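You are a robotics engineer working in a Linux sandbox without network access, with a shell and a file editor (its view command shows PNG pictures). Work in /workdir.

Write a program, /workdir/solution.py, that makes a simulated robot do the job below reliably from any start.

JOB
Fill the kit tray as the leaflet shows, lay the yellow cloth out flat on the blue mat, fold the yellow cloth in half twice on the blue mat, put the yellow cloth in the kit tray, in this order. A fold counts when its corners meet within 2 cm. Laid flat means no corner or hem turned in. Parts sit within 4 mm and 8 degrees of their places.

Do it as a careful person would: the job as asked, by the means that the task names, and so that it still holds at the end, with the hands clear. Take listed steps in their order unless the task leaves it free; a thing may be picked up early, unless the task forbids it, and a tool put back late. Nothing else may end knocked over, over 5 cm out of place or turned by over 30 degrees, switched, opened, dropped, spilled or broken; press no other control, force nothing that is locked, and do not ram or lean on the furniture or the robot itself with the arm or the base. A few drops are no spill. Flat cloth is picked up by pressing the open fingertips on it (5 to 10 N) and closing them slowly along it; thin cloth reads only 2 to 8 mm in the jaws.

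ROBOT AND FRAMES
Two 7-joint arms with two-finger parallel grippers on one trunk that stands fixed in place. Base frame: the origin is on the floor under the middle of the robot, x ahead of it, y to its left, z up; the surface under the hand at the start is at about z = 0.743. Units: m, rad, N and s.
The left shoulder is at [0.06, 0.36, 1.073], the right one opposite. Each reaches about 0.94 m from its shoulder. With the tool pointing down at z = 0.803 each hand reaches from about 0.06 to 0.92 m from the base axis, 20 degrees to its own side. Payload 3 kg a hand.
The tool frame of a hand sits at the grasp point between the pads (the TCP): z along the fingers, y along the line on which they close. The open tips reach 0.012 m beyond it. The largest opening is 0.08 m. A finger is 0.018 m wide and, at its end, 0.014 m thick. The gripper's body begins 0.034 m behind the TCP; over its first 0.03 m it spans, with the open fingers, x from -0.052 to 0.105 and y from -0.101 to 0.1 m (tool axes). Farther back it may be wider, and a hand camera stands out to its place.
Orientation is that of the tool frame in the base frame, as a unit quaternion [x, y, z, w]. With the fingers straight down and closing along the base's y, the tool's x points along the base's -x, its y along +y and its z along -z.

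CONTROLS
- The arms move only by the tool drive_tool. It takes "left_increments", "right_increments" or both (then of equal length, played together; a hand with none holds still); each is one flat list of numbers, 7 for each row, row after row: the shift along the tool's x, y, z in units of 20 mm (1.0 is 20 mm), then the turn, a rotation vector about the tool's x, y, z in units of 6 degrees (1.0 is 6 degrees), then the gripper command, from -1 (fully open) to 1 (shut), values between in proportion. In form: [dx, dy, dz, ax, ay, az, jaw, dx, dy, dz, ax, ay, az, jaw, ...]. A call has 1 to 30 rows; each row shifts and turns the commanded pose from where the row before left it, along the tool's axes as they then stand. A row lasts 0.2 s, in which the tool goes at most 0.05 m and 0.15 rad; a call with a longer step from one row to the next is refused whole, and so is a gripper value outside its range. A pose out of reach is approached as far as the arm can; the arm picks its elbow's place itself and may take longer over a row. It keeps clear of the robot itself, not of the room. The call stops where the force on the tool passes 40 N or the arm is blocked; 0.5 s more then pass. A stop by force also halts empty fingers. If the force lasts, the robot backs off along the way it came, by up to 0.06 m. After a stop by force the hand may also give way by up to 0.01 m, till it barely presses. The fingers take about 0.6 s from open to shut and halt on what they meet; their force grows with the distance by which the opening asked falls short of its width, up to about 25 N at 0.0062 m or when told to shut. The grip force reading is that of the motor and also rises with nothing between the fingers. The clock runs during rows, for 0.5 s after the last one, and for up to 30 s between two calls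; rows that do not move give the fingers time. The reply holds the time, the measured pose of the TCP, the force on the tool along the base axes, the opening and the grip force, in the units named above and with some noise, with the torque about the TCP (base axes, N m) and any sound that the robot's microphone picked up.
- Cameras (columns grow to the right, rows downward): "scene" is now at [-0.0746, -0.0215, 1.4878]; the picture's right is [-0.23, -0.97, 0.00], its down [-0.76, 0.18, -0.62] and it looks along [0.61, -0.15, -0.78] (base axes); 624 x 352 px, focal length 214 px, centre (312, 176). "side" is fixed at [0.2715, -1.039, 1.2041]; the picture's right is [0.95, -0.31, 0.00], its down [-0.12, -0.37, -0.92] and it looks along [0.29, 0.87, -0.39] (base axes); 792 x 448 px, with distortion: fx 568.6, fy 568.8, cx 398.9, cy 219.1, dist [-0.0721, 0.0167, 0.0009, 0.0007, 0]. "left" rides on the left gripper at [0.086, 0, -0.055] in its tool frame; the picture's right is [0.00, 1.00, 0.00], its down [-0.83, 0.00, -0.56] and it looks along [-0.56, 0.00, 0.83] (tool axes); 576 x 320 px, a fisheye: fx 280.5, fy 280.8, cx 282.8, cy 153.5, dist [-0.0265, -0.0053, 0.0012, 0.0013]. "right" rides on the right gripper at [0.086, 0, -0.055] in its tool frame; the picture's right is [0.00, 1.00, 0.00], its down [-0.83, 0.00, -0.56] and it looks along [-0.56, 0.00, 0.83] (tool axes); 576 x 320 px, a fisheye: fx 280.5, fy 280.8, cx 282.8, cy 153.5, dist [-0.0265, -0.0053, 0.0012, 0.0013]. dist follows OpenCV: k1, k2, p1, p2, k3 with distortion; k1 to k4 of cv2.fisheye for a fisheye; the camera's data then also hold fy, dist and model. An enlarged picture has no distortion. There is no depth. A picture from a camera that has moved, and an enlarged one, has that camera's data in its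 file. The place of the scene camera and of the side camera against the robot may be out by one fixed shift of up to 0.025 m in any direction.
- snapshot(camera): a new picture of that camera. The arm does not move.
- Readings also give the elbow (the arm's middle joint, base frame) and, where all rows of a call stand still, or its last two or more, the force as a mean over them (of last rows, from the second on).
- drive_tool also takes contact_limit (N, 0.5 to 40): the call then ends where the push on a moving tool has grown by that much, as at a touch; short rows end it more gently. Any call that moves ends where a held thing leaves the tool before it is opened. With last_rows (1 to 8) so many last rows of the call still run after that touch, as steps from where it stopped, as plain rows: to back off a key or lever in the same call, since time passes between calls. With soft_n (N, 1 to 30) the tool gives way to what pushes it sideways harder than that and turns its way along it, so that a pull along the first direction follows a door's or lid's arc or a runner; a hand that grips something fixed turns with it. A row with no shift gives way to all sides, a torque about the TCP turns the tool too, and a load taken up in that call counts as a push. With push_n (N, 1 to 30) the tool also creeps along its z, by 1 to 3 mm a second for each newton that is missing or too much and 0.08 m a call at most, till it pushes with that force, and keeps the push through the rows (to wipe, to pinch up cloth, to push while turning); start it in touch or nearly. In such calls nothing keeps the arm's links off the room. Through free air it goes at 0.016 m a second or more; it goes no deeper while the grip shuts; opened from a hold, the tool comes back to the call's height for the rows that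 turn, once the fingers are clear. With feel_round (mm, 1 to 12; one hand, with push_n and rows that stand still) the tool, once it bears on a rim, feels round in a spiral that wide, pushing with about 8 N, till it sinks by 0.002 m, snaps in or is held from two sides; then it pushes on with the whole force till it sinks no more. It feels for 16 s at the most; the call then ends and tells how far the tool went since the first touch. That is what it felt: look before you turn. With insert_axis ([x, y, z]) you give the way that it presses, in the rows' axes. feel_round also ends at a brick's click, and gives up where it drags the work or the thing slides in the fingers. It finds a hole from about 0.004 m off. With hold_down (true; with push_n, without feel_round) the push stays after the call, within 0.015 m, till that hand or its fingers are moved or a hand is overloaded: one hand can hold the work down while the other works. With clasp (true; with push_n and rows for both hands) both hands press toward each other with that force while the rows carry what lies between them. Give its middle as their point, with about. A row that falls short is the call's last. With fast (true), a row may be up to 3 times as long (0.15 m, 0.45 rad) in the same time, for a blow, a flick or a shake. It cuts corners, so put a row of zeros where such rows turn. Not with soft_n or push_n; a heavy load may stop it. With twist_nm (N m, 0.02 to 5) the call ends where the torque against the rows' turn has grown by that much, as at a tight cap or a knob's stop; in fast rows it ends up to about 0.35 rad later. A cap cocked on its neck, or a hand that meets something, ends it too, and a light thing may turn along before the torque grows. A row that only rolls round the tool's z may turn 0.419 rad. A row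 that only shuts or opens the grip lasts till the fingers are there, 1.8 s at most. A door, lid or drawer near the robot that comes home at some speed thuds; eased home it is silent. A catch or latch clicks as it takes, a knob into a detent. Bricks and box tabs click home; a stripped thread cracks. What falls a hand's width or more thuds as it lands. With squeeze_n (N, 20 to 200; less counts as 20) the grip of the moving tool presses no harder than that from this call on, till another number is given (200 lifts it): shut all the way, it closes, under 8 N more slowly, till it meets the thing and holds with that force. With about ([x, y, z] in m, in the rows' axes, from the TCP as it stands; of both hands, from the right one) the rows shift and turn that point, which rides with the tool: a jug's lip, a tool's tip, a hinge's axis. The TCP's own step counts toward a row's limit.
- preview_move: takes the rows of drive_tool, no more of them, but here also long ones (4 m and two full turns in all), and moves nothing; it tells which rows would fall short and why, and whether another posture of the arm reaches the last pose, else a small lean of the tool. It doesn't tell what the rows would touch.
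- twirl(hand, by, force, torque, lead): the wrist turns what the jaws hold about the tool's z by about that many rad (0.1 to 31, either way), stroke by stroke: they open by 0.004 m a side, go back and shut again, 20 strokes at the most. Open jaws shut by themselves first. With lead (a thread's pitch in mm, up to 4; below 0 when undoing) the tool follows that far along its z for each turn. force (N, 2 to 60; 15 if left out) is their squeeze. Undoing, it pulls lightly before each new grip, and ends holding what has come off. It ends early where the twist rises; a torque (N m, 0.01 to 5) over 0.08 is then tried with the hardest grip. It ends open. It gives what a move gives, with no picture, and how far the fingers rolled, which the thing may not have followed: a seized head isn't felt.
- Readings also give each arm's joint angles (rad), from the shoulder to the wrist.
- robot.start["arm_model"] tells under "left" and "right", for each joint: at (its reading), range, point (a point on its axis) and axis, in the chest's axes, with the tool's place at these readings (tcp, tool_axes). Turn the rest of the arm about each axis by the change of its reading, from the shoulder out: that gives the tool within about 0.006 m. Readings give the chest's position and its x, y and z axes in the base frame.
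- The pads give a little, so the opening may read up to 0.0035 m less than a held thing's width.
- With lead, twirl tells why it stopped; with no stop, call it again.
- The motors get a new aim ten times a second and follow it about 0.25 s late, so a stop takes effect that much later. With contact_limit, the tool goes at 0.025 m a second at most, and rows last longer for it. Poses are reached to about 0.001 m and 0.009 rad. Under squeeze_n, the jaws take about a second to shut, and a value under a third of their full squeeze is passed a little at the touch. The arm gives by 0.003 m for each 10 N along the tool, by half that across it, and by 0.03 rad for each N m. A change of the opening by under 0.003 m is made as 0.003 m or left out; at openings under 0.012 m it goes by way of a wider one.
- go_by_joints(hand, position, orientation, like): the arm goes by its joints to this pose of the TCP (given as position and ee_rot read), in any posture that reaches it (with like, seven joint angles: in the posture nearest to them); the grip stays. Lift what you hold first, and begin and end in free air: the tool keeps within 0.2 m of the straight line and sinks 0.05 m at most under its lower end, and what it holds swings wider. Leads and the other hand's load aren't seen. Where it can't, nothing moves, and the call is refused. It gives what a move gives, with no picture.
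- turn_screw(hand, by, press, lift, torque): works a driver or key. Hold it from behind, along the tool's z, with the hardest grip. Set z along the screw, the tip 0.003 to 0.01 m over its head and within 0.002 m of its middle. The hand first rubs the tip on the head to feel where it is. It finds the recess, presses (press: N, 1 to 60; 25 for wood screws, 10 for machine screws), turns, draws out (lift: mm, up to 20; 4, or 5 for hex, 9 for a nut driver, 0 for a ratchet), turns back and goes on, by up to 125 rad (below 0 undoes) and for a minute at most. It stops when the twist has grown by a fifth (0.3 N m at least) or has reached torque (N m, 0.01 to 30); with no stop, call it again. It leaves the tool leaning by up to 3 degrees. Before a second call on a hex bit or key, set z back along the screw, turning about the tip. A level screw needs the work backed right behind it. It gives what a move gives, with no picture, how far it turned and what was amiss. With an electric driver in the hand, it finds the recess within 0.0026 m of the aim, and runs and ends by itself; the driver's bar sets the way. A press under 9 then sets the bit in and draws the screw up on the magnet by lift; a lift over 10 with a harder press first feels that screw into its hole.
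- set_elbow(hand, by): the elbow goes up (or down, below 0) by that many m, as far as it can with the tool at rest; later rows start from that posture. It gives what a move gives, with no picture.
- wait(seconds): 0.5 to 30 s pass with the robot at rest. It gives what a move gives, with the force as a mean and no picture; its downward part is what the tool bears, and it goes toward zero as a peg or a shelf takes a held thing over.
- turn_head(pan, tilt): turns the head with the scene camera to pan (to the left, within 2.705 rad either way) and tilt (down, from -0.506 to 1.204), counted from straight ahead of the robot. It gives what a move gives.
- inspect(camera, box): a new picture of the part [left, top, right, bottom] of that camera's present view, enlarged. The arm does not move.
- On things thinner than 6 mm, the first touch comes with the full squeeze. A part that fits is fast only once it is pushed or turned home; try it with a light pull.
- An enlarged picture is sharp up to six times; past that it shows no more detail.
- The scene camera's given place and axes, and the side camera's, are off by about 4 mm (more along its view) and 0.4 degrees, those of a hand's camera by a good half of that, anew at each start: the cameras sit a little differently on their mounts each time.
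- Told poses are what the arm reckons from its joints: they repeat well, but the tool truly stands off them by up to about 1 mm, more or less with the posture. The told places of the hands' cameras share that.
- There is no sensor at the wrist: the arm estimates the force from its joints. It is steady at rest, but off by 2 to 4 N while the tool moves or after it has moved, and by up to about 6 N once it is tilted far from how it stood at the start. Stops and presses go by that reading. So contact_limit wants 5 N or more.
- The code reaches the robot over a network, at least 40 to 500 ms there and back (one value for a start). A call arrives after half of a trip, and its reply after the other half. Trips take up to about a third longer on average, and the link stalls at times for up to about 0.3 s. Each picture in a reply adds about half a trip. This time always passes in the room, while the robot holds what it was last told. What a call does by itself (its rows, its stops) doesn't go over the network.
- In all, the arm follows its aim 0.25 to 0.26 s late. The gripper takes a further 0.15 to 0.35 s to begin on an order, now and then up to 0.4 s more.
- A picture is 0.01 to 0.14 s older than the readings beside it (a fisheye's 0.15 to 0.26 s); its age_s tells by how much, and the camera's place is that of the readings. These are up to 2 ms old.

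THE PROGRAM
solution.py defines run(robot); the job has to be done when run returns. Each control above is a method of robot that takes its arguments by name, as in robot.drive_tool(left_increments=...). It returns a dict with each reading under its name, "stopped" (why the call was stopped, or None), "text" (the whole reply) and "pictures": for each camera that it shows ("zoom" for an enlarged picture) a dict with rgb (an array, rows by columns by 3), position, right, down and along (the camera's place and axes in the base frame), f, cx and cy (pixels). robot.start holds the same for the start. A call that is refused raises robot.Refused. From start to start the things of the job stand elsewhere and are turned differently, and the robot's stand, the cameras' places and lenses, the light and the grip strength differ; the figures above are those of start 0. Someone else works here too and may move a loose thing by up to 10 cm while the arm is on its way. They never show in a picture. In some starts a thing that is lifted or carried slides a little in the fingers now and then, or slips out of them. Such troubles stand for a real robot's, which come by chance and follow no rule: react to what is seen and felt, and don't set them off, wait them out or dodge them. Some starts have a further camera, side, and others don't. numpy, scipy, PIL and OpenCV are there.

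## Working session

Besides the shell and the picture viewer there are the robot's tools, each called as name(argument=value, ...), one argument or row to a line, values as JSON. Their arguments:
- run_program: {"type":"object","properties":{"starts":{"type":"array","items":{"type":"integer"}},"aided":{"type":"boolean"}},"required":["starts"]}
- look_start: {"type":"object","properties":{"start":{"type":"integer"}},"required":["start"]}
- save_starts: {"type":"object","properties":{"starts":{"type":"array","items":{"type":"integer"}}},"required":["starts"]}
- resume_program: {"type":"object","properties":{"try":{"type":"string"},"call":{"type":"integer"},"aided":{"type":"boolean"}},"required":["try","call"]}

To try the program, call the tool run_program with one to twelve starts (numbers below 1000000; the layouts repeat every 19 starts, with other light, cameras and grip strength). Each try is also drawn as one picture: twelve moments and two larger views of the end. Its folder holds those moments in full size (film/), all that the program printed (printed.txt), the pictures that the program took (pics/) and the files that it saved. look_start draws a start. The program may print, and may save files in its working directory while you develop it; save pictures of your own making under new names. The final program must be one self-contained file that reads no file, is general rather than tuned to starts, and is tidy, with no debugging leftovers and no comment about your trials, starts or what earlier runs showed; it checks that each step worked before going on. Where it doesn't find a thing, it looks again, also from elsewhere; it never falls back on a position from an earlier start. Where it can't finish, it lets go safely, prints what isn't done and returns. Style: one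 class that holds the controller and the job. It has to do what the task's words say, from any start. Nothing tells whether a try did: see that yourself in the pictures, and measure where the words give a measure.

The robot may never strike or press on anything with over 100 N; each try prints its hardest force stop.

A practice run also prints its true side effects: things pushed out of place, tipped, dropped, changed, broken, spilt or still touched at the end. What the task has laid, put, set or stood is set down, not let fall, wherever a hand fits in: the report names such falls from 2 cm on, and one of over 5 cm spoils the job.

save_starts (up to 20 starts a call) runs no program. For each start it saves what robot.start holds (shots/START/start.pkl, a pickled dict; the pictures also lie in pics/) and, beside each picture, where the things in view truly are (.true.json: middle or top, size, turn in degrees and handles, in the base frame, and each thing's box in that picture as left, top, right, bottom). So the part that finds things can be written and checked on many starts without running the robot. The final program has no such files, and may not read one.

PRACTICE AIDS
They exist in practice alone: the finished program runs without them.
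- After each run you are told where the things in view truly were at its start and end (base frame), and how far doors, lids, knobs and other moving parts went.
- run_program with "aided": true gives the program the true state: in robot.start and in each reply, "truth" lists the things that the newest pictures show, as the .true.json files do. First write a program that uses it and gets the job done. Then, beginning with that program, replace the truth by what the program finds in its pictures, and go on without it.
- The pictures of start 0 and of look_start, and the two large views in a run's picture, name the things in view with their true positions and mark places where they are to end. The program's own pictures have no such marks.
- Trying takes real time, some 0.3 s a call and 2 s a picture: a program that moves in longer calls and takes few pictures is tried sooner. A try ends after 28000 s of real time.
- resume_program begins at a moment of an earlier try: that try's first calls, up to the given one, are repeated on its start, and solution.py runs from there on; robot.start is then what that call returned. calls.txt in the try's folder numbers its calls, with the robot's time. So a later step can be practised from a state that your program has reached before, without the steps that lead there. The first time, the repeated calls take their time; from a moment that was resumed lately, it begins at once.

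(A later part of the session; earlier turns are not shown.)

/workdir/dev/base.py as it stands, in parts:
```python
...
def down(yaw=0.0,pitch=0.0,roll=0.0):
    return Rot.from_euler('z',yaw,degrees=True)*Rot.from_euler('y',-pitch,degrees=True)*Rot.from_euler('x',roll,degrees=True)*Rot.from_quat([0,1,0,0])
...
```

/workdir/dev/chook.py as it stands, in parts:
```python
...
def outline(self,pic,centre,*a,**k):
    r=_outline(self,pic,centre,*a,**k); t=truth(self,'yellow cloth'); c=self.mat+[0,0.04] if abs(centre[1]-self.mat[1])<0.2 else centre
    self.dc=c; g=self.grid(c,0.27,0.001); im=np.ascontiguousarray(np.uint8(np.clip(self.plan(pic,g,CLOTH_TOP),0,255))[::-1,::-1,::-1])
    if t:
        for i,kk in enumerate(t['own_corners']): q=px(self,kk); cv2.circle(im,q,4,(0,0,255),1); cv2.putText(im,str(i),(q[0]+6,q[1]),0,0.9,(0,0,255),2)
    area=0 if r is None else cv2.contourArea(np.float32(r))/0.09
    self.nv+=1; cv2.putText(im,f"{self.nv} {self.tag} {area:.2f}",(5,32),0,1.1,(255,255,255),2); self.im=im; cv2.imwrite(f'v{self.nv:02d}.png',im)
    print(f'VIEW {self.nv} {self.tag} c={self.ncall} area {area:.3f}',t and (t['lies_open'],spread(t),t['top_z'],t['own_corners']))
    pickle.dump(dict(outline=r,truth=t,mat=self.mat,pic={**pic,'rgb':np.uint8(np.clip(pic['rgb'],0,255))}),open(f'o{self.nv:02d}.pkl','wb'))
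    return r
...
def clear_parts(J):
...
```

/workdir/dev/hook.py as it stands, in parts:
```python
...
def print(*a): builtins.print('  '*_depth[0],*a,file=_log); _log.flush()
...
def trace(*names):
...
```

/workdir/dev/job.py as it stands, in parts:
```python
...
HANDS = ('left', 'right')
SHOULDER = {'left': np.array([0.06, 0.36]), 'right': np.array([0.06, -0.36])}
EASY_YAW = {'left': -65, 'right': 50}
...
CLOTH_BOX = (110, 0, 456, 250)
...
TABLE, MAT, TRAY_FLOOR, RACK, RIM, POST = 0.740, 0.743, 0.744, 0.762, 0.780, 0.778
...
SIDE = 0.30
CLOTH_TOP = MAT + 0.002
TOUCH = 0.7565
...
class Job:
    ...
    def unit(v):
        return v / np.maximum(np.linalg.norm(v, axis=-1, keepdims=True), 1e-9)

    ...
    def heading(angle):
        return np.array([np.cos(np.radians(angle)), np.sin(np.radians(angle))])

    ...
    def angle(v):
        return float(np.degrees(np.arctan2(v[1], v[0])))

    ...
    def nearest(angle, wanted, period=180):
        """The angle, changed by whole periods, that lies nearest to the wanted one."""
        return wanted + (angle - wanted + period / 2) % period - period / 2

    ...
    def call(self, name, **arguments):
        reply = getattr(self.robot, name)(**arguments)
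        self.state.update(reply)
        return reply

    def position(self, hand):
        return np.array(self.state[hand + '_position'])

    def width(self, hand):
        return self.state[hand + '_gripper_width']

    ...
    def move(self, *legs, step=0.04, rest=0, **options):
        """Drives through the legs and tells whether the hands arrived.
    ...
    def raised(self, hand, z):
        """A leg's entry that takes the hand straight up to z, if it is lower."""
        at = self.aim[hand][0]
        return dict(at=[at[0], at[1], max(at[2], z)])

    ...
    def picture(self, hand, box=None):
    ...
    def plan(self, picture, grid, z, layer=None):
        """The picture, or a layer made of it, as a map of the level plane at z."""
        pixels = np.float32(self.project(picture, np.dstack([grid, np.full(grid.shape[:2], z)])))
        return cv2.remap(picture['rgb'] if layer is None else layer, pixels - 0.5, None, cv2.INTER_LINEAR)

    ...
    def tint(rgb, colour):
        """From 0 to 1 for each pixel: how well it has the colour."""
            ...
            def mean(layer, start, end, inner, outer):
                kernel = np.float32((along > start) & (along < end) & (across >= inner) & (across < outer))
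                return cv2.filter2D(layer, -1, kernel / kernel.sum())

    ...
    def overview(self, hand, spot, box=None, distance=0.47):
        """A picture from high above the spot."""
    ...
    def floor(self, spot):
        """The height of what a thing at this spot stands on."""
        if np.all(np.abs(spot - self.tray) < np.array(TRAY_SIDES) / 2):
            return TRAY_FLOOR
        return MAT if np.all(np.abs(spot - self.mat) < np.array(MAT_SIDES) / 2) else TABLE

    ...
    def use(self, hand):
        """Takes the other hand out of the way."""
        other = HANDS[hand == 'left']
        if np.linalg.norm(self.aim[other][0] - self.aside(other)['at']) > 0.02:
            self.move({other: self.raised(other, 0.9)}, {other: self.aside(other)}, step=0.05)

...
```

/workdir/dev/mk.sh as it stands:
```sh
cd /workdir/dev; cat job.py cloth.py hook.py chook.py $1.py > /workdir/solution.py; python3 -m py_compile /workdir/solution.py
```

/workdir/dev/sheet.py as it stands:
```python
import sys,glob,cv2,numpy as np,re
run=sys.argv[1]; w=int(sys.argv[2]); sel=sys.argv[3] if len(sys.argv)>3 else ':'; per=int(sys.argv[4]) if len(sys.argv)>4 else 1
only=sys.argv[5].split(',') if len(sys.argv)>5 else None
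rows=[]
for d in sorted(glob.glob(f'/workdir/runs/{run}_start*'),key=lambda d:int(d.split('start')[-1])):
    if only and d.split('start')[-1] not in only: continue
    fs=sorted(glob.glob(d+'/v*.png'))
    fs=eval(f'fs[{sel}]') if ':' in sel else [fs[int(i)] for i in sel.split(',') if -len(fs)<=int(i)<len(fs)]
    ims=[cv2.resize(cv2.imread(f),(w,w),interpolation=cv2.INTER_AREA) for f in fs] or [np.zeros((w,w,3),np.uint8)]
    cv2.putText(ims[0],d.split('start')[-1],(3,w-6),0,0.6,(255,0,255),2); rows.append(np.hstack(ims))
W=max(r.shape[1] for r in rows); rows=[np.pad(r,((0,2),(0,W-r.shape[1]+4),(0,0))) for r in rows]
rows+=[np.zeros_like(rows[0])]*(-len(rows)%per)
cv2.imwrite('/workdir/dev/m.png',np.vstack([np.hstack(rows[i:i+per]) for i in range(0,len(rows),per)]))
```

View /workdir/dev/m.png

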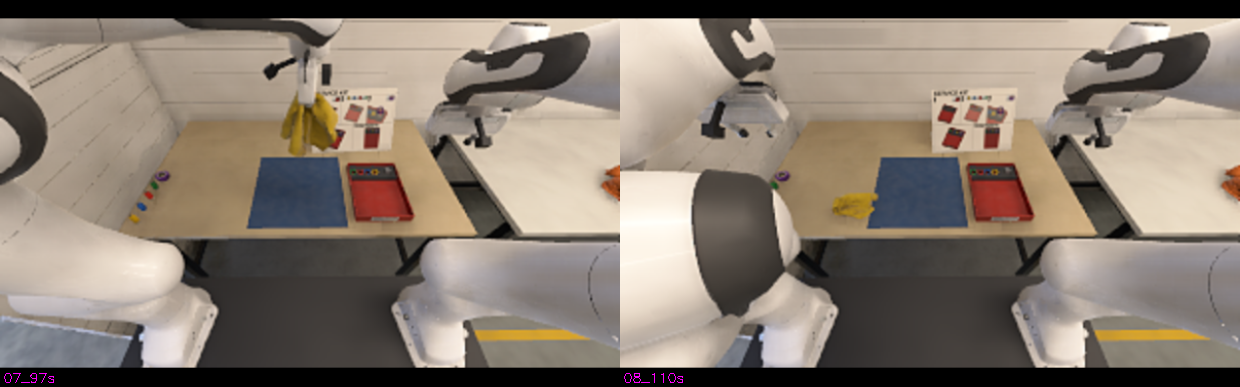

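```bash
cd /workdir; sed -n 20,30p runs/024_start9/calls.txt | cut -c1-300; sed -n 255,300p dev/job.py; python3 - <<'E'
import pickle,numpy as np
s=pickle.load(open('/workdir/shots/0/start.pkl','rb')); print(s.keys())
for h in ('left','right'):
    m=s['arm_model'][h]
    print(m if not isinstance(m,dict) else {k:(v if k!='joints' else None) for k,v in m.items()})
    for j in m['joints']: print(j)
E
```

```text
20 83.8 s drive_tool
21 84.2 s inspect
22 91.5 s drive_tool
23 93.1 s drive_tool
24 97.4 s drive_tool
25 102.7 s drive_tool
26 104.8 s drive_tool
27 106.5 s drive_tool
28 110.0 s drive_tool
29 113.9 s drive_tool
30 114.4 s inspect
                    return np.array(middle), self.nearest(turn, 0, 90)
        return None

    def fuse_score(self, picture, colour, grid, floor):
        """How well a fuse of this colour, standing on the floor at each cell, fits the picture."""
        cell = grid[1, 0, 0] - grid[0, 0, 0]
        tint = self.tint(picture['rgb'], colour)
        levels = [self.plan(picture, grid, floor + height, tint) for height in (0.020, 0.028, 0.036)]
        body = np.min([self.ring_mean(level, cell, 0.005, 0.009) for level in levels], axis=0)
        around = self.ring_mean(levels[1], cell, 0.02, 0.026)
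        grey = self.plan(picture, grid, floor + FUSE_HEIGHT, self.tint(picture['rgb'], 'grey'))
        top = self.plan(picture, grid, floor + FUSE_HEIGHT, tint)
        tip = self.ring_mean(grey * (1 - top), cell, 0, 0.004) - 0.5 * self.ring_mean(grey, cell, 0.006, 0.009)
        return body * (0.45 * (1 - around) + 0.8 * np.clip(tip, 0, 1))

    def lying_fuse(self, picture, colour, grid, floor, free=True):
        """The middle, the score and the tip's direction of the best fit of a fuse that lies on its side."""
        cell = grid[1, 0, 0] - grid[0, 0, 0]
        vivid = self.tint(picture['rgb'], colour) * np.clip(np.ptp(picture['rgb'], axis=2) / 90, 0, 1.2)
        vivid, grey = (self.plan(picture, grid, floor + FUSE_RADIUS, layer)
                       for layer in (vivid, self.tint(picture['rgb'], 'grey')))
        offsets = self.grid((0, 0), 0.036, cell)
        scores = []
        for direction in range(0, 360, 10):
            along, across = offsets @ self.heading(direction), np.abs(offsets @ self.heading(direction + 90))

            def mean(layer, start, end, inner, outer):
                kernel = np.float32((along > start) & (along < end) & (across >= inner) & (across < outer))
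                return cv2.filter2D(layer, -1, kernel / kernel.sum())

            body = np.minimum(mean(vivid, -0.02, -0.008, 0, 0.01), mean(vivid, -0.002, 0.014, 0, 0.008))
            outside = (mean(vivid, -0.02, 0.01, 0.012, 0.018) + mean(vivid, -0.03, -0.021, 0, 0.011)
                       + mean(vivid, 0.015, 0.026, 0.008, 0.014)) / 3
            ends = (mean(grey, -0.025, -0.02, 0, 0.01) + mean(grey, 0.02, 0.025, 0, 0.004)) / 2
            scores.append((0.6 * (body - outside) + 0.8 * ends * np.minimum(2 * body, 1)) * free)
        direction = int(np.argmax([score.max() for score in scores]))
        return *self.peak(scores[direction], grid), 10 * direction

    def tape_score(self, picture, grid, floor):
        cell = grid[1, 0, 0] - grid[0, 0, 0]
        top = self.plan(picture, grid, floor + TAPE_HEIGHT, self.tint(picture['rgb'], TAPE))
        return (self.ring_mean(top, cell, 0.021, TAPE_RADIUS) - self.ring_mean(top, cell, 0.013, 0.020)
                - 0.3 * self.ring_mean(top, cell, TAPE_RADIUS, 0.034))

    def part_score(self, picture, colour, grid, floor):
        if colour == TAPE:
dict_keys(['stopped', 'text', 'time', 'left_position', 'left_ee_rot', 'left_contact_force', 'left_wrist_torque', 'left_gripper_width', 'left_gripper_force', 'left_joint angles', 'left_elbow', 'right_position', 'right_ee_rot', 'right_contact_force', 'right_wrist_torque', 'right_gripper_width', 'right_gripper_force', 'right_joint angles', 'right_elbow', 'chest position', 'chest axes', 'head pan, tilt', 'pictures', 'arm_model'])
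{'at': [0.19914, -0.1391, 0.0857, 2.37592, 0.01466, 0.90478, 0.27454], 'range': [[-2.86234, 2.86234], [-1.72788, 1.72788], [-2.86234, 2.86234], [0.10472, 3.03687], [-2.86234, 2.86234], [-0.57596, 3.12414], [-3.64774, 2.07694]], 'point': [[0.06, 0.36, 0.0], [0.06, 0.36, 0.0], [0.0171, 0.3687, 0.313], [0.0955, 0.3456, 0.3243], [0.4347, 0.2487, 0.1518], [0.4347, 0.2487, 0.1518], [0.5194, 0.2249, 0.0447]], 'axis': [[0.0, 0.0, -1.0], [0.1979, 0.9802, 0.0], [0.1359, -0.0274, -0.9903], [0.2802, 0.9599, 0.0119], [-0.7565, 0.2132, 0.6183], [0.2715, 0.9624, 0.0003], [0.0004, -0.0004, 1.0]], 'slides': [False, False, False, False, False, False, False], 'tcp': [0.5193, 0.2249, -0.0553], 'tool_axes': [[-1.0, 0.0004, 0.0004], [0.0004, 1.0, 0.0004], [-0.0004, 0.0004, -1.0]]}Traceback (most recent call last):
  File "<stdin>", line 6, in <module>
KeyError: 'joints'
```

```bash
cd /workdir; sed -n 300,325p dev/job.py; cat > dev/cloth.py <<'E'

    # ------------------------------------------------------------------ seeing the cloth

    def outline(self, picture, centre):
        """The cloth's outline as points 2 mm apart, anticlockwise; None where no cloth is seen."""
        grid = self.grid(centre, 0.38, 0.001)
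        mask = np.uint8(self.plan(picture, grid, CLOTH_TOP, self.tint(picture['rgb'], 'yellow')) > 0.5)
        mask = cv2.morphologyEx(cv2.morphologyEx(mask, cv2.MORPH_CLOSE, np.ones((3, 3))), cv2.MORPH_OPEN, np.ones((3, 3)))
        contours = cv2.findContours(mask, cv2.RETR_EXTERNAL, cv2.CHAIN_APPROX_NONE)[0]
        cells = max(contours, key=cv2.contourArea)[:, 0] if contours else None
        if cells is None or cv2.contourArea(cells) < 3000:
            return None
        points = grid[cells[:, 1], cells[:, 0]]
        points = sum(np.roll(points, k, axis=0) for k in range(-2, 3)) / 5
        points = np.vstack([points, points[:1]])
        run = np.r_[0, np.cumsum(np.linalg.norm(np.diff(points, axis=0), axis=1))]
        points = np.stack([np.interp(np.arange(0, run[-1], 0.002), run, column) for column in points.T], 1)
        return points if cv2.contourArea(np.float32(points), True) > 0 else points[::-1]

    def see_cloth(self, hand='right', offset=(0.0, 0.02)):
        spot = self.mat + offset
        return self.outline(self.overview(hand, spot, CLOTH_BOX, 0.52), spot)

    def bend(self, outline, span=12):
        """For each point of the outline: the way into the cloth, and how sharply it turns outward there."""
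        ahead, back = (self.unit(np.roll(outline, k, axis=0) - outline) for k in (-span, span))
        inward = self.unit(ahead - back) @ np.array([[0, 1], [-1, 0]])
        return inward, np.sum(inward * ahead, axis=1)

    def tip(self, outline, standing_out):
        """The index of the outline's point that best joins standing out with being sharp."""
        return int(np.argmax(standing_out + 0.04 * self.bend(outline)[1]))

    def corners(self, outline):
        """The outline's points that stand out most to the near right, far right, far left and near left."""
        turn = self.nearest(cv2.minAreaRect(np.float32(outline))[2], 0, 90)
        return outline[[np.argmax(outline @ self.heading(turn + angle)) for angle in (-135, -45, 45, 135)]]

    # ------------------------------------------------------------------ handling the cloth

    @staticmethod
    def farthest(hand, y, z):
        """The greatest x that the hand reaches with its fingers down."""
        radius = np.sqrt(0.719 ** 2 - (z - 0.863) ** 2) + 0.078
        return SHOULDER[hand][0] + np.sqrt(max(radius ** 2 - (y - SHOULDER[hand][1]) ** 2, 0))

    def lift_elbow(self, hand):
        if abs(self.state[hand + '_joint angles'][2]) > 0.6:
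            self.call('set_elbow', hand=hand, by=0.2)

    def holds_cloth(self, *hands):
        return all(self.opening[hand] == 0 and self.width(hand) > 0.0008 for hand in hands)

    def pinch(self, grips, jaws=0.035, push=7, lean=0):
        """Presses open fingertips on the cloth and closes them; grips gives each hand its spot and yaw."""
        def leg(rise, wider=0.0, **more):
            return {hand: dict(at=[*spot + wider * (spot - middle), TOUCH - MAT + self.floor(spot) + rise],
                               yaw=yaw, pitch=lean, **more) for hand, (spot, yaw) in grips.items()}

        middle = np.mean([spot for spot, _ in grips.values()], axis=0)
        if not self.move({hand: self.raised(hand, 0.84) for hand in grips}, leg(0.13, 0.4, jaws=jaws), leg(0.03),
                         dict(leg(0.012), step=0.01), dict(leg(0.003), step=0.004), step=0.05):
            return False
        self.move({**{hand: {} for hand in grips}, 'rows': 6}, {hand: dict(jaws=0.0) for hand in grips},
                  rest=3, push_n=push)
        self.move({hand: self.raised(hand, TOUCH + 0.03) for hand in grips}, step=0.015)
        return self.holds_cloth(*grips)

    def pinch_edge(self, hand, outline, i, inset=0.016):
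        inward = self.bend(outline)[0][i]
        return self.pinch({hand: (outline[i] + inset * inward, self.nearest(self.angle(inward) + 90, EASY_YAW[hand]))})

    def release(self, *hands, jaws=0.04):
        self.move({hand: dict(jaws=jaws) for hand in hands}, rest=1)
        self.move({hand: self.raised(hand, 0.85) for hand in hands}, step=0.025)

    def pair(self, middle, apart, z, direction=90, **more):
        """A leg for both hands side by side; direction is the way from the right one to the left one."""
        half = self.heading(direction) * apart / 2
        return {'left': dict(at=[*middle + half, z], yaw=direction - 180, **more),
                'right': dict(at=[*middle - half, z], yaw=direction, **more)}

    def apart(self):
        return float(np.linalg.norm(self.aim['left'][0] - self.aim['right'][0]))

    def trail(self):
        """Lets the cloth hang from the left hand and draws it out over the mat, to the left."""
        y = max(self.mat[1] - 0.10, -0.17)
        x = np.clip(self.mat[0] - 0.06, 0.44, self.farthest('left', y, 1.19))
        self.move({'left': self.raised('left', 0.95)}, {'left': dict(at=[x, y + 0.05, 1.19], yaw=-90)},
                  {'left': dict(at=[x, y, 1.19])}, step=0.05, rest=2)
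        self.move({'left': dict(at=[x, y + 0.06, 1.15])}, {'left': dict(at=[x, y + 0.38, 0.81])},
                  {'left': dict(at=[x, y + 0.45, 0.775])}, step=0.035)
        self.lift_elbow('left')
        return self.holds_cloth('left')

    def spread(self, end, way, apart, length, z):
        """Lets the cloth hang between both hands and draws it out along x, till the hands are at the end."""
        travel, top = length + 0.04, TOUCH + length + 0.015
        far = min(self.farthest('left', end[1] + apart / 2, top), self.farthest('right', end[1] - apart / 2, top))
        end = np.array([min(end[0], far - travel * (way < 0)), end[1]])
        start = end - [way * travel, 0]
        slack = min(self.apart(), apart) - 0.02
        if not self.move({hand: self.raised(hand, 0.9) for hand in HANDS}, self.pair(start, slack, top, pitch=0), rest=2):
            return False
        if not self.move(self.pair(start, apart, top), step=0.005, rest=2, contact_limit=10):
            apart = self.apart() - 0.025
        if not self.holds_cloth(*HANDS):
            return False
        arc = ((travel, top), (travel - 0.08, top - 0.042), (0.015, TOUCH + 0.022), (0, z))
        return (self.move(*[self.pair(end - [way * back, 0], apart, height) for back, height in arc], step=0.03)
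                and self.holds_cloth(*HANDS))

    def put_down(self):
        """Lowers what the hands hold, and opens them."""
        low = {hand: dict(at=[*self.aim[hand][0][:2], 0.775]) for hand in HANDS if self.holds_cloth(hand)}
        if low:
            self.move(low)
        self.release(*HANDS)

    def unfold(self, outline):
        """Finds two neighbouring corners of the bunched cloth and spreads it by them."""
        i = self.tip(outline, np.linalg.norm(outline - outline.mean(axis=0), axis=1))
        for _ in range(4):
            self.use('left')
            if not (self.pinch_edge('left', outline, i) and self.trail()):
                return False
            outline = self.see_cloth(offset=(-0.04, 0))
            held = self.position('left')[:2]
            reach = np.linalg.norm(outline - held, axis=1)
            i = self.tip(outline, reach * (outline[:, 1] < held[1]))
            print('length', reach[i])
            if reach[i] > 0.365:
                break
            self.release('left')
        else:
            return False
        j = max((i + 45) % len(outline), (i - 45) % len(outline), key=lambda j: reach[j])
        if not (self.pinch_edge('right', outline, j, 0.012)
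                and self.spread(self.mat + [-0.15, 0.05], -1, reach[j] - 0.015, 0.25, 0.775)):
            return False
        self.release('right')
        outline = self.see_cloth(offset=(0, -0.03))
        return (self.pinch_edge('right', outline, self.tip(outline, outline[:, 0]))
                and self.spread(self.mat + [-0.15, 0.02], -1, 0.268, 0.288, 0.763))

    def relay(self, outline, way, side_inset=0.015, hem_inset=0.012):
        """Lifts the cloth by its two far (way 1) or near (way -1) corners and draws it out anew."""
        right, left = self.corners(outline)[[1, 2] if way > 0 else [0, 3]]
        direction = self.angle(left - right)
        along, inward = self.heading(direction), self.heading(direction + 90 * way)
        grips = {'left': (left - side_inset * along + hem_inset * inward, direction - 180),
                 'right': (right + side_inset * along + hem_inset * inward, direction)}
        return self.pinch(grips) and self.spread(self.mat + [0.135 * way - 0.02, 0.01], way, SIDE - 2 * side_inset - 0.004, 0.288, 0.761)

    def smooth(self, outline, way, drag=0.02, inset=0.016):
        """Presses on the two far or near corners and wipes them outward and apart."""
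        right, left = self.corners(outline)[[1, 2] if way > 0 else [0, 3]]
        direction = self.angle(left - right)
        out = self.heading(direction - 90 * way)
        middle, apart = (left + right) / 2 - inset * out, np.linalg.norm(left - right) - 2 * inset
        wide = SIDE - inset
        if self.move({hand: self.raised(hand, 0.83) for hand in HANDS},
                     self.pair(middle, apart + 0.1, 0.88, direction, pitch=0, jaws=0.0),
                     self.pair(middle, apart, TOUCH + 0.025, direction),
                     dict(self.pair(middle, apart, TOUCH + 0.01, direction), step=0.01),
                     dict(self.pair(middle, apart, TOUCH + 0.001, direction), step=0.004), step=0.05):
            self.move({'left': {}, 'right': {}, 'rows': 5}, self.pair(middle + drag * out, (apart + wide) / 2, TOUCH + 0.001, direction),
                      self.pair(middle + drag * out, wide, TOUCH + 0.001, direction), step=0.004, push_n=6)
        self.move({hand: self.raised(hand, 0.83) for hand in HANDS})
E
python3 - <<'E'
import re
s=open('/workdir/dev/chook.py').read()
s=s.replace("t['top_z'],t['own_corners']))","t['top_z']),'j3',self.state['left_joint angles'][2],self.state['right_joint angles'][2])")
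s+='''
def look(J,tag):
    J.use('right'); J.tag=tag; o=J.see_cloth(); J.tag=''; return o
def area(o): return cv2.contourArea(np.float32(o))/0.09
'''
open('/workdir/dev/chook.py','w').write(s)
E
cat > dev/d2.py <<'E'
trace('unfold','relay','smooth','spread','trail','lift_elbow')
def dev(J):
    clear_parts(J); J.use('left'); o=J.see_cloth('left',(0.1,0.3))
    for n in range(2):
        ok=J.unfold(o); J.put_down(); o=look(J,'T1')
        if ok and area(o)>0.7: break
    else: return
    J.relay(o,1); J.put_down(); o=look(J,'T2')
E
sh dev/mk.sh d2
```

```text
        if colour == TAPE:
            return self.tape_score(picture, grid, floor)
        return self.fuse_score(picture, colour, grid, floor)

    def seat_score(self, picture, colour, grid):
        """How well the ring of this colour, or for the tape the post, fits the picture at each cell."""
        cell = grid[1, 0, 0] - grid[0, 0, 0]
        bright = picture['rgb'].max(axis=2) / 130
        if colour == TAPE:
            top = self.plan(picture, grid, POST, self.tint(picture['rgb'], 'grey') * bright)
            return self.ring_mean(top, cell, 0.009, 0.013) - self.ring_mean(top, cell, 0.013, 0.017)
        ring = self.plan(picture, grid, RACK, self.tint(picture['rgb'], colour) * bright)
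        return (self.ring_mean(ring, cell, 0.012, 0.0165) - 0.5 * self.ring_mean(ring, cell, 0.008, 0.012)
                - 0.5 * self.ring_mean(ring, cell, 0.0165, 0.021))

    @staticmethod
    def steepest(hand, spot, near, far):
        """The pitch that has the camera look down on the spot as steeply as the arm's reach allows."""
        return float(np.interp(np.linalg.norm(spot[:2] - SHOULDER[hand]), [near, far], [-30, -4]))

    def overview(self, hand, spot, box=None, distance=0.47):
        """A picture from high above the spot."""
        view = self.viewpoint([*spot, TABLE], distance, 0, self.steepest(hand, spot, 1.07 - distance, 0.82))
        self.move({hand: self.raised(hand, 0.9)}, {hand: dict(view, jaws=0.08)}, step=0.05, rest=2)
        picture = self.picture(hand, box)
        if not self.balanced[hand]:
```

run_program(
  starts=[0,1,2,3,4,6,7,9,11,13,14,15],
  aided=true,
)

```text
start 0: the program ran to its end; ended at 200 s after 72 calls; force stops 0; side effects: none; picture: runs/025_start0/film.png
truly, at the start (base frame, m): green service fuse middle [0.41, 0.199, 0.765], turned 63.0 degrees; red service fuse middle [0.522, 0.177, 0.765], turned 118.0 degrees; blue service fuse middle [0.424, 0.317, 0.765], turned -141.0 degrees; yellow service fuse middle [0.505, 0.12, 0.765], turned -28.0 degrees; purple tape roll middle [0.525, 0.256, 0.749], turned 45.0 degrees; yellow cloth middle [0.716, 0.13, 0.76], its own corners [[0.717, 0.244, 0.742], [0.683, 0.173, 0.741], [0.669, -0.004, 0.744], [0.754, 0.129, 0.755]], 22% lying open; blue mat top [0.61, -0.12, 0.743], turned -90.0 degrees; kit tray top [0.54, -0.465, 0.744], turned -90.0 degrees; kit tray middle [0.58, -0.465, 0.76], turned -90.0 degrees
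truly, at the end (base frame, m): green service fuse middle [0.598, 0.518, 0.765], turned -4.0 degrees; red service fuse middle [0.552, 0.517, 0.765], turned 48.0 degrees; blue service fuse middle [0.491, 0.518, 0.765], turned 136.0 degrees; yellow service fuse middle [0.432, 0.518, 0.765], turned -47.0 degrees; purple tape roll middle [0.554, 0.284, 0.749], turned 106.0 degrees; yellow cloth middle [0.548, 0.107, 0.751], its own corners [[0.528, -0.077, 0.752], [0.626, 0.045, 0.744], [0.567, 0.291, 0.753], [0.592, 0.047, 0.751]], 40% lying open; blue mat top [0.61, -0.12, 0.743], turned -90.0 degrees; kit tray top [0.54, -0.465, 0.744], turned -90.0 degrees

start 1: the program ran to its end; ended at 165 s after 48 calls; force stops 0; side effects: none; picture: runs/025_start1/film.png
truly, at the start (base frame, m): green service fuse middle [0.555, 0.367, 0.765], turned 113.0 degrees; red service fuse middle [0.491, 0.33, 0.765], turned 99.0 degrees; blue service fuse middle [0.611, 0.164, 0.765], turned -81.0 degrees; yellow service fuse middle [0.492, 0.249, 0.765], turned -9.0 degrees; purple tape roll middle [0.579, 0.275, 0.749], turned 74.0 degrees; yellow cloth middle [0.803, 0.257, 0.758], its own corners [[0.84, 0.346, 0.741], [0.787, 0.277, 0.741], [0.7, 0.188, 0.741], [0.892, 0.2, 0.742]], 26% lying open; blue mat top [0.66, -0.07, 0.743], turned -90.0 degrees; kit tray top [0.59, -0.415, 0.744], turned -90.0 degrees; kit tray middle [0.63, -0.415, 0.76], turned -90.0 degrees
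truly, at the end (base frame, m): green service fuse middle [0.661, 0.566, 0.765], turned 21.0 degrees; red service fuse middle [0.604, 0.566, 0.765], turned 14.0 degrees; blue service fuse middle [0.543, 0.568, 0.765], turned -166.0 degrees; yellow service fuse middle [0.483, 0.567, 0.765], turned -66.0 degrees; purple tape roll middle [0.731, 0.567, 0.749], turned -10.0 degrees; yellow cloth middle [0.547, 0.163, 0.747], its own corners [[0.603, 0.264, 0.743], [0.527, 0.053, 0.744], [0.592, 0.005, 0.744], [0.565, 0.136, 0.748]], 34% lying open; blue mat top [0.66, -0.07, 0.743], turned -90.0 degrees; kit tray top [0.59, -0.415, 0.744], turned -90.0 degrees

start 2: the program ran to its end; ended at 335 s after 114 calls; force stops 0; side effects: none; picture: runs/025_start2/film.png
truly, at the start (base frame, m): green service fuse middle [0.355, 0.205, 0.765], turned 42.0 degrees; red service fuse middle [0.437, 0.375, 0.765], turned 46.0 degrees; blue service fuse middle [0.3, 0.24, 0.765], turned -159.0 degrees; yellow service fuse middle [0.319, 0.287, 0.765], turned 104.0 degrees; purple tape roll middle [0.479, 0.29, 0.749], turned -55.0 degrees; yellow cloth middle [0.579, 0.257, 0.757], its own corners [[0.622, 0.357, 0.741], [0.572, 0.292, 0.74], [0.484, 0.179, 0.744], [0.62, 0.238, 0.743]], 20% lying open; blue mat top [0.51, -0.02, 0.743], turned -90.0 degrees; kit tray top [0.44, -0.365, 0.744], turned -90.0 degrees
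truly, at the end (base frame, m): green service fuse middle [0.509, 0.619, 0.765], turned -20.0 degrees; red service fuse middle [0.45, 0.618, 0.765], turned -43.0 degrees; blue service fuse middle [0.3, 0.24, 0.765], turned -159.0 degrees; yellow service fuse middle [0.339, 0.618, 0.765], turned -30.0 degrees; purple tape roll middle [0.58, 0.618, 0.749], turned -136.0 degrees; yellow cloth middle [0.433, 0.18, 0.752], its own corners [[0.463, 0.349, 0.775], [0.494, 0.153, 0.758], [0.346, 0.029, 0.744], [0.492, 0.095, 0.756]], 37% lying open; blue mat top [0.51, -0.02, 0.743], turned -90.0 degrees; kit tray top [0.44, -0.365, 0.744], turned -90.0 degrees

start 3: the program ran to its end; ended at 253 s after 84 calls; force stops 0; side effects: none; picture: runs/025_start3/film.png
truly, at the start (base frame, m): green service fuse middle [0.536, 0.388, 0.765], turned -107.0 degrees; red service fuse middle [0.542, 0.439, 0.765], turned 121.0 degrees; blue service fuse middle [0.452, 0.457, 0.765], turned 46.0 degrees; yellow service fuse middle [0.427, 0.223, 0.765], turned 49.0 degrees; purple tape roll middle [0.519, 0.29, 0.749], turned 51.0 degrees; yellow cloth middle [0.706, 0.253, 0.758], its own corners [[0.742, 0.346, 0.741], [0.7, 0.27, 0.741], [0.62, 0.17, 0.744], [0.647, 0.289, 0.741]], 24% lying open; blue mat top [0.61, -0.02, 0.743], turned -90.0 degrees; kit tray top [0.54, -0.365, 0.744], turned -90.0 degrees; kit tray middle [0.58, -0.365, 0.76], turned -90.0 degrees
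truly, at the end (base frame, m): green service fuse middle [0.61, 0.622, 0.765], turned 160.0 degrees; red service fuse middle [0.551, 0.621, 0.765], turned -30.0 degrees; blue service fuse middle [0.492, 0.623, 0.765], turned -58.0 degrees; yellow service fuse middle [0.431, 0.624, 0.765], turned -18.0 degrees; purple tape roll middle [0.679, 0.623, 0.749], turned -31.0 degrees; yellow cloth middle [0.562, 0.196, 0.753], its own corners [[0.619, 0.034, 0.751], [0.494, 0.195, 0.741], [0.517, 0.347, 0.741], [0.561, 0.095, 0.753]], 34% lying open; blue mat top [0.61, -0.02, 0.743], turned -90.0 degrees; kit tray top [0.54, -0.365, 0.744], turned -90.0 degrees

start 4: the program ran to its end; ended at 107 s after 38 calls; force stops 0; side effects: none; picture: runs/025_start4/film.png
truly, at the start (base frame, m): green service fuse middle [0.476, 0.241, 0.765], turned 13.0 degrees; red service fuse middle [0.479, 0.125, 0.765], turned -175.0 degrees; blue service fuse middle [0.371, 0.134, 0.765], turned -141.0 degrees; yellow service fuse middle [0.616, 0.153, 0.765], turned -145.0 degrees; purple tape roll middle [0.579, 0.245, 0.749], turned 30.0 degrees; yellow cloth middle [0.765, 0.214, 0.761], its own corners [[0.796, 0.308, 0.741], [0.75, 0.226, 0.741], [0.685, 0.103, 0.741], [0.701, 0.255, 0.741]], 24% lying open; blue mat top [0.61, -0.12, 0.743], turned -90.0 degrees; kit tray top [0.54, -0.465, 0.744], turned -90.0 degrees; kit tray middle [0.58, -0.465, 0.76], turned -90.0 degrees
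truly, at the end (base frame, m): green service fuse middle [0.577, 0.552, 0.751], turned -8.0 degrees; red service fuse middle [0.556, 0.523, 0.765], turned 135.0 degrees; blue service fuse middle [0.495, 0.523, 0.765], turned 165.0 degrees; yellow service fuse middle [0.432, 0.525, 0.765], turned 146.0 degrees; purple tape roll middle [0.683, 0.522, 0.749], turned -48.0 degrees; yellow cloth middle [0.776, 0.236, 0.751], its own corners [[0.814, 0.334, 0.741], [0.757, 0.252, 0.741], [0.713, 0.104, 0.741], [0.692, 0.277, 0.741]], 27% lying open; blue mat top [0.61, -0.12, 0.743], turned -90.0 degrees; kit tray top [0.54, -0.465, 0.744], turned -90.0 degrees

start 6: the program ran to its end; ended at 269 s after 84 calls; force stops 0; side effects: none; picture: runs/025_start6/film.png
truly, at the start (base frame, m): green service fuse middle [0.554, 0.199, 0.765], turned 24.0 degrees; red service fuse middle [0.615, 0.169, 0.765], turned -7.0 degrees; blue service fuse middle [0.499, 0.191, 0.765], turned 0.0 degrees; yellow service fuse middle [0.533, 0.306, 0.765], turned -10.0 degrees; purple tape roll middle [0.673, 0.327, 0.749], turned 97.0 degrees; yellow cloth middle [0.746, 0.254, 0.758], its own corners [[0.816, 0.332, 0.741], [0.744, 0.291, 0.741], [0.62, 0.161, 0.74], [0.775, 0.275, 0.78]], 23% lying open; blue mat top [0.66, -0.07, 0.743], turned -90.0 degrees; kit tray top [0.59, -0.415, 0.744], turned -90.0 degrees; kit tray middle [0.63, -0.415, 0.76], turned -90.0 degrees; service kit leaflet middle [1.056, -0.248, 0.873], turned -93.0 degrees
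truly, at the end (base frame, m): green service fuse middle [0.662, 0.569, 0.765], turned -48.0 degrees; red service fuse middle [0.604, 0.568, 0.765], turned -77.0 degrees; blue service fuse middle [0.545, 0.57, 0.765], turned -71.0 degrees; yellow service fuse middle [0.485, 0.57, 0.765], turned -94.0 degrees; purple tape roll middle [0.732, 0.569, 0.749], turned 10.0 degrees; yellow cloth middle [0.551, 0.097, 0.756], its own corners [[0.544, 0.291, 0.759], [0.475, 0.049, 0.744], [0.536, 0.063, 0.744], [0.53, 0.1, 0.744]], 30% lying open; blue mat top [0.66, -0.07, 0.743], turned -90.0 degrees; kit tray top [0.59, -0.415, 0.744], turned -90.0 degrees

start 7: the program ran to its end; ended at 154 s after 48 calls; force stops 0; side effects: none; picture: runs/025_start7/film.png
truly, at the start (base frame, m): green service fuse middle [0.37, 0.237, 0.765], turned 173.0 degrees; red service fuse middle [0.402, 0.105, 0.765], turned 164.0 degrees; blue service fuse middle [0.452, 0.141, 0.765], turned -154.0 degrees; yellow service fuse middle [0.472, 0.047, 0.765], turned -91.0 degrees; purple tape roll middle [0.557, 0.17, 0.749], turned -172.0 degrees; yellow cloth middle [0.681, 0.112, 0.759], its own corners [[0.714, 0.197, 0.741], [0.679, 0.109, 0.74], [0.588, 0.018, 0.744], [0.622, 0.169, 0.742]], 25% lying open; blue mat top [0.56, -0.17, 0.743], turned -90.0 degrees; kit tray top [0.49, -0.515, 0.744], turned -90.0 degrees; service kit leaflet middle [0.968, -0.365, 0.873], turned -96.0 degrees; kit tray middle [0.53, -0.515, 0.76], turned -90.0 degrees
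truly, at the end (base frame, m): green service fuse middle [0.562, 0.471, 0.765], turned 104.0 degrees; red service fuse middle [0.503, 0.471, 0.765], turned 108.0 degrees; blue service fuse middle [0.443, 0.473, 0.765], turned 115.0 degrees; yellow service fuse middle [0.381, 0.471, 0.765], turned -143.0 degrees; purple tape roll middle [0.629, 0.471, 0.749], turned 118.0 degrees; yellow cloth middle [0.504, 0.134, 0.749], its own corners [[0.489, -0.041, 0.746], [0.55, 0.036, 0.751], [0.472, 0.303, 0.741], [0.466, 0.095, 0.741]], 40% lying open; blue mat top [0.56, -0.17, 0.743], turned -90.0 degrees; kit tray top [0.49, -0.515, 0.744], turned -90.0 degrees

start 9: the program ran to its end; ended at 281 s after 84 calls; force stops 0; side effects: none; picture: runs/025_start9/film.png
truly, at the start (base frame, m): green service fuse middle [0.479, 0.261, 0.765], turned -166.0 degrees; red service fuse middle [0.541, 0.485, 0.765], turned -65.0 degrees; blue service fuse middle [0.476, 0.374, 0.765], turned -56.0 degrees; yellow service fuse middle [0.426, 0.331, 0.765], turned 90.0 degrees; purple tape roll middle [0.379, 0.45, 0.749], turned 112.0 degrees; yellow cloth middle [0.679, 0.313, 0.76], its own corners [[0.693, 0.427, 0.741], [0.664, 0.343, 0.741], [0.627, 0.194, 0.744], [0.613, 0.242, 0.741]], 22% lying open; blue mat top [0.56, 0.03, 0.743], turned -90.0 degrees; kit tray top [0.49, -0.315, 0.744], turned -90.0 degrees; kit tray middle [0.53, -0.315, 0.76], turned -90.0 degrees
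truly, at the end (base frame, m): green service fuse middle [0.562, 0.673, 0.765], turned 117.0 degrees; red service fuse middle [0.503, 0.673, 0.765], turned -167.0 degrees; blue service fuse middle [0.445, 0.675, 0.765], turned -147.0 degrees; yellow service fuse middle [0.383, 0.674, 0.765], turned 6.0 degrees; purple tape roll middle [0.632, 0.674, 0.749], turned 7.0 degrees; yellow cloth middle [0.484, 0.238, 0.754], its own corners [[0.413, 0.07, 0.766], [0.504, 0.25, 0.745], [0.559, 0.36, 0.754], [0.504, 0.165, 0.745]], 31% lying open; blue mat top [0.56, 0.03, 0.743], turned -90.0 degrees; kit tray top [0.49, -0.315, 0.744], turned -90.0 degrees

start 11: the program ran to its end; ended at 283 s after 107 calls; force stops 1, the hardest at 44 N; side effects: none; picture: runs/025_start11/film.png
truly, at the start (base frame, m): green service fuse middle [0.496, 0.135, 0.765], turned 11.0 degrees; red service fuse middle [0.49, 0.221, 0.765], turned 76.0 degrees; blue service fuse middle [0.354, 0.121, 0.765], turned 103.0 degrees; yellow service fuse middle [0.403, 0.11, 0.765], turned -31.0 degrees; purple tape roll middle [0.518, 0.352, 0.749], turned 127.0 degrees; yellow cloth middle [0.636, 0.165, 0.758], its own corners [[0.682, 0.262, 0.741], [0.64, 0.187, 0.741], [0.57, 0.045, 0.744], [0.554, 0.148, 0.741]], 22% lying open; blue mat top [0.56, -0.12, 0.743], turned -90.0 degrees; kit tray top [0.49, -0.465, 0.744], turned -90.0 degrees; kit tray middle [0.53, -0.465, 0.76], turned -90.0 degrees; service kit leaflet middle [0.881, -0.418, 0.873], turned -93.0 degrees
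truly, at the end (base frame, m): green service fuse middle [0.448, 0.188, 0.751], turned 39.0 degrees; red service fuse middle [0.509, 0.518, 0.765], turned 4.0 degrees; blue service fuse middle [0.395, 0.18, 0.751], turned 103.0 degrees; yellow service fuse middle [0.389, 0.518, 0.765], turned -85.0 degrees; purple tape roll middle [0.523, 0.33, 0.749], turned 173.0 degrees; yellow cloth middle [0.508, 0.148, 0.751], its own corners [[0.41, 0.172, 0.741], [0.472, 0.212, 0.759], [0.503, -0.006, 0.744], [0.498, 0.198, 0.745]], 34% lying open; blue mat top [0.56, -0.12, 0.743], turned -90.0 degrees; kit tray top [0.49, -0.465, 0.744], turned -90.0 degrees

start 13: the program ran to its end; ended at 326 s after 104 calls; force stops 0; side effects: none; picture: runs/025_start13/film.png
truly, at the start (base frame, m): green service fuse middle [0.515, 0.286, 0.765], turned -145.0 degrees; red service fuse middle [0.492, 0.34, 0.765], turned 35.0 degrees; blue service fuse middle [0.385, 0.276, 0.765], turned 121.0 degrees; yellow service fuse middle [0.453, 0.168, 0.765], turned 53.0 degrees; purple tape roll middle [0.441, 0.429, 0.749], turned -129.0 degrees; yellow cloth middle [0.649, 0.293, 0.757], its own corners [[0.666, 0.39, 0.741], [0.646, 0.3, 0.741], [0.603, 0.157, 0.741], [0.578, 0.321, 0.742]], 26% lying open; blue mat top [0.56, -0.07, 0.743], turned -90.0 degrees; kit tray top [0.49, -0.415, 0.744], turned -90.0 degrees; kit tray middle [0.53, -0.415, 0.76], turned -90.0 degrees
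truly, at the end (base frame, m): green service fuse middle [0.562, 0.57, 0.765], turned 135.0 degrees; red service fuse middle [0.503, 0.57, 0.765], turned -20.0 degrees; blue service fuse middle [0.441, 0.57, 0.765], turned 45.0 degrees; yellow service fuse middle [0.381, 0.57, 0.765], turned -14.0 degrees; purple tape roll middle [0.629, 0.567, 0.749], turned 131.0 degrees; yellow cloth middle [0.523, 0.157, 0.749], its own corners [[0.434, 0.077, 0.749], [0.464, 0.292, 0.76], [0.437, 0.099, 0.745], [0.589, 0.001, 0.744]], 43% lying open; blue mat top [0.56, -0.07, 0.743], turned -90.0 degrees; kit tray top [0.49, -0.415, 0.744], turned -90.0 degrees

start 14: the program ran to its end; ended at 250 s after 81 calls; force stops 0; side effects: none; picture: runs/025_start14/film.png
truly, at the start (base frame, m): green service fuse middle [0.336, 0.154, 0.765], turned 149.0 degrees; red service fuse middle [0.286, 0.209, 0.765], turned -110.0 degrees; blue service fuse middle [0.436, 0.285, 0.765], turned -32.0 degrees; yellow service fuse middle [0.267, 0.127, 0.765], turned 150.0 degrees; purple tape roll middle [0.411, 0.202, 0.749], turned -94.0 degrees; yellow cloth middle [0.585, 0.233, 0.759], its own corners [[0.637, 0.33, 0.741], [0.594, 0.263, 0.74], [0.512, 0.119, 0.741], [0.492, 0.223, 0.741]], 24% lying open; blue mat top [0.46, -0.12, 0.743], turned -90.0 degrees; kit tray top [0.39, -0.465, 0.744], turned -90.0 degrees; service kit leaflet middle [0.838, -0.326, 0.873], turned -79.0 degrees; kit tray middle [0.43, -0.465, 0.76], turned -90.0 degrees
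truly, at the end (base frame, m): green service fuse middle [0.475, 0.524, 0.765], turned 96.0 degrees; red service fuse middle [0.417, 0.517, 0.765], turned -165.0 degrees; blue service fuse middle [0.356, 0.518, 0.765], turned -108.0 degrees; yellow service fuse middle [0.308, 0.241, 0.751], turned 165.0 degrees; purple tape roll middle [0.544, 0.525, 0.749], turned -160.0 degrees; yellow cloth middle [0.437, 0.185, 0.75], its own corners [[0.407, 0.01, 0.744], [0.483, 0.19, 0.742], [0.485, 0.276, 0.75], [0.503, 0.18, 0.752]], 32% lying open; blue mat top [0.46, -0.12, 0.743], turned -90.0 degrees; kit tray top [0.39, -0.465, 0.744], turned -90.0 degrees

start 15: the program ran to its end; ended at 305 s after 104 calls; force stops 0; side effects: none; picture: runs/025_start15/film.png
truly, at the start (base frame, m): green service fuse middle [0.674, 0.309, 0.765], turned 35.0 degrees; red service fuse middle [0.527, 0.264, 0.765], turned 65.0 degrees; blue service fuse middle [0.563, 0.342, 0.765], turned -23.0 degrees; yellow service fuse middle [0.568, 0.479, 0.765], turned -172.0 degrees; purple tape roll middle [0.603, 0.266, 0.749], turned -117.0 degrees; yellow cloth middle [0.792, 0.292, 0.759], its own corners [[0.838, 0.385, 0.741], [0.802, 0.308, 0.74], [0.694, 0.208, 0.741], [0.843, 0.267, 0.741]], 22% lying open; blue mat top [0.66, -0.02, 0.743], turned -90.0 degrees; kit tray top [0.59, -0.365, 0.744], turned -90.0 degrees; kit tray middle [0.63, -0.365, 0.76], turned -90.0 degrees
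truly, at the end (base frame, m): green service fuse middle [0.661, 0.616, 0.765], turned -49.0 degrees; red service fuse middle [0.599, 0.617, 0.765], turned -15.0 degrees; blue service fuse middle [0.54, 0.617, 0.765], turned -110.0 degrees; yellow service fuse middle [0.479, 0.617, 0.765], turned 83.0 degrees; purple tape roll middle [0.727, 0.617, 0.749], turned 162.0 degrees; yellow cloth middle [0.6, 0.156, 0.749], its own corners [[0.65, -0.021, 0.757], [0.543, 0.102, 0.744], [0.584, 0.343, 0.777], [0.595, 0.137, 0.744]], 43% lying open; blue mat top [0.66, -0.02, 0.743], turned -90.0 degrees; kit tray top [0.59, -0.365, 0.744], turned -90.0 degrees
```

```bash
cd /workdir; for s in 0 1 2 3 4 6 7 9 11 13 14 15; do echo "$s: $(grep -E 'length|SHORT|pinch ->|stopped|left the|lift_elbow.*XX|Error' runs/025_start$s/log.txt | sed -E 's/.*length (0\.[0-9]{3}).*/L\1/; s/.*pinch -> (T|F)[a-z]* (.*)/p\1\2/; s/.*SHORT.*/SHORT/; s/.*\} ([a-z ]{20}).*/<\1>/' | tr '\n' ' ')"; done; python3 dev/sheet.py 025 160 :9 1
```

```text
0: SHORT pT[0.0021] L0.311 pT[0.0017] L0.324 pT[0.0017] L0.314 pT[0.0018] L0.353 SHORT pF[0.0394] SHORT 
1: pF[0.0003] pT[0.0035] L0.267    ~ 43 {} stopped in row 2 (left hand): the held thing left the tool; the commanded p l[0.5968, 0.0331, 0.7816] F[1.2, 0.3, -1.2] w0.0 pF[0.0] 
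2: SHORT SHORT pT[0.0027] L0.311 pT[0.001] L0.289 pT[0.0021] L0.290 pT[0.0022] L0.321 pT[0.0019] L0.335 pT[0.002] L0.315 pT[0.0025] L0.300 pT[0.0023] L0.315 
3: pT[0.0016] L0.343 pF[0.0] pT[0.0016] L0.294 pT[0.0016] L0.334 pT[0.0016] L0.327 pT[0.002] L0.302 
4: pF[0.0] pF[0.0007] 
6: pT[0.0024] L0.253 pF[0.0] pT[0.0017] L0.278 pT[0.002] L0.330 pT[0.001] L0.347 pT[0.0017] L0.294 
7: pF[0.0] pT[0.0031] L0.312 pF[0.0] 
9: pT[0.002] L0.317    ~ 34 {} stopped in row 2 (left hand): the held thing left the tool; the commanded p l[0.4691, 0.0849, 0.7754] F[-0.8, 0.8, 0.5] w0.0 pF[0.0] pT[0.0025] L0.323 pT[0.0018] L0.323 pT[0.0027] L0.273 pT[0.002] L0.315 
11:  ~ 13 {} stopped in row 5 (left hand): the held thing left the tool; the commanded p l[0.3814, 0.2344, 0.8496] F[-0.3, -0.6, -2.0] w0.0  ~ 17 {} stopped in row 8 (left hand): the held thing left the tool; the commanded p l[0.5425, 0.3788, 0.8499] F[-1.6, -0.5, 0.3] w0.0  ~ 18 {} stopped in row 14 (left hand): the force on the tool passed its limit at 44 l[0.5241, 0.351, 0.7695] F[0.2, -0.5, -1.8] w0.0195 pT[0.0026] L0.235 pT[0.0023] L0.246 pT[0.0017] L0.295 pT[0.0017] L0.346 pT[0.002] L0.299 pT[0.005] L0.189 pT[0.0017] L0.278 pF[0.0] 
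13: pT[0.0022] L0.252 pT[0.0024] L0.263 pT[0.0024] L0.296    ~ 54 {} stopped in row 2 (left hand): the held thing left the tool; the commanded p l[0.4171, 0.0127, 0.7842] F[2.1, 0.3, 0.6] w0.0 pF[0.0] pT[0.0022] L0.257 pT[0.0018] L0.291 pT[0.0022] L0.321 pT[0.0024] L0.290 
14: SHORT pT[0.0022] L0.304 pF[0.0004] pT[0.0015] L0.274 pT[0.0033] L0.196 pT[0.0033] L0.262    ~ 76 {} stopped in row 2 (left hand): the held thing left the tool; the commanded p l[0.4092, 0.0364, 0.776] F[-0.5, -0.4, -0.9] w0.0004 pF[0.0004] 
15: pT[0.0017] L0.303 pT[0.0023] L0.313 pT[0.0018] L0.339 pF[0.0] pT[0.0018] L0.339 pT[0.002] L0.357 pT[0.002] L0.352 pT[0.0018] L0.352 
```

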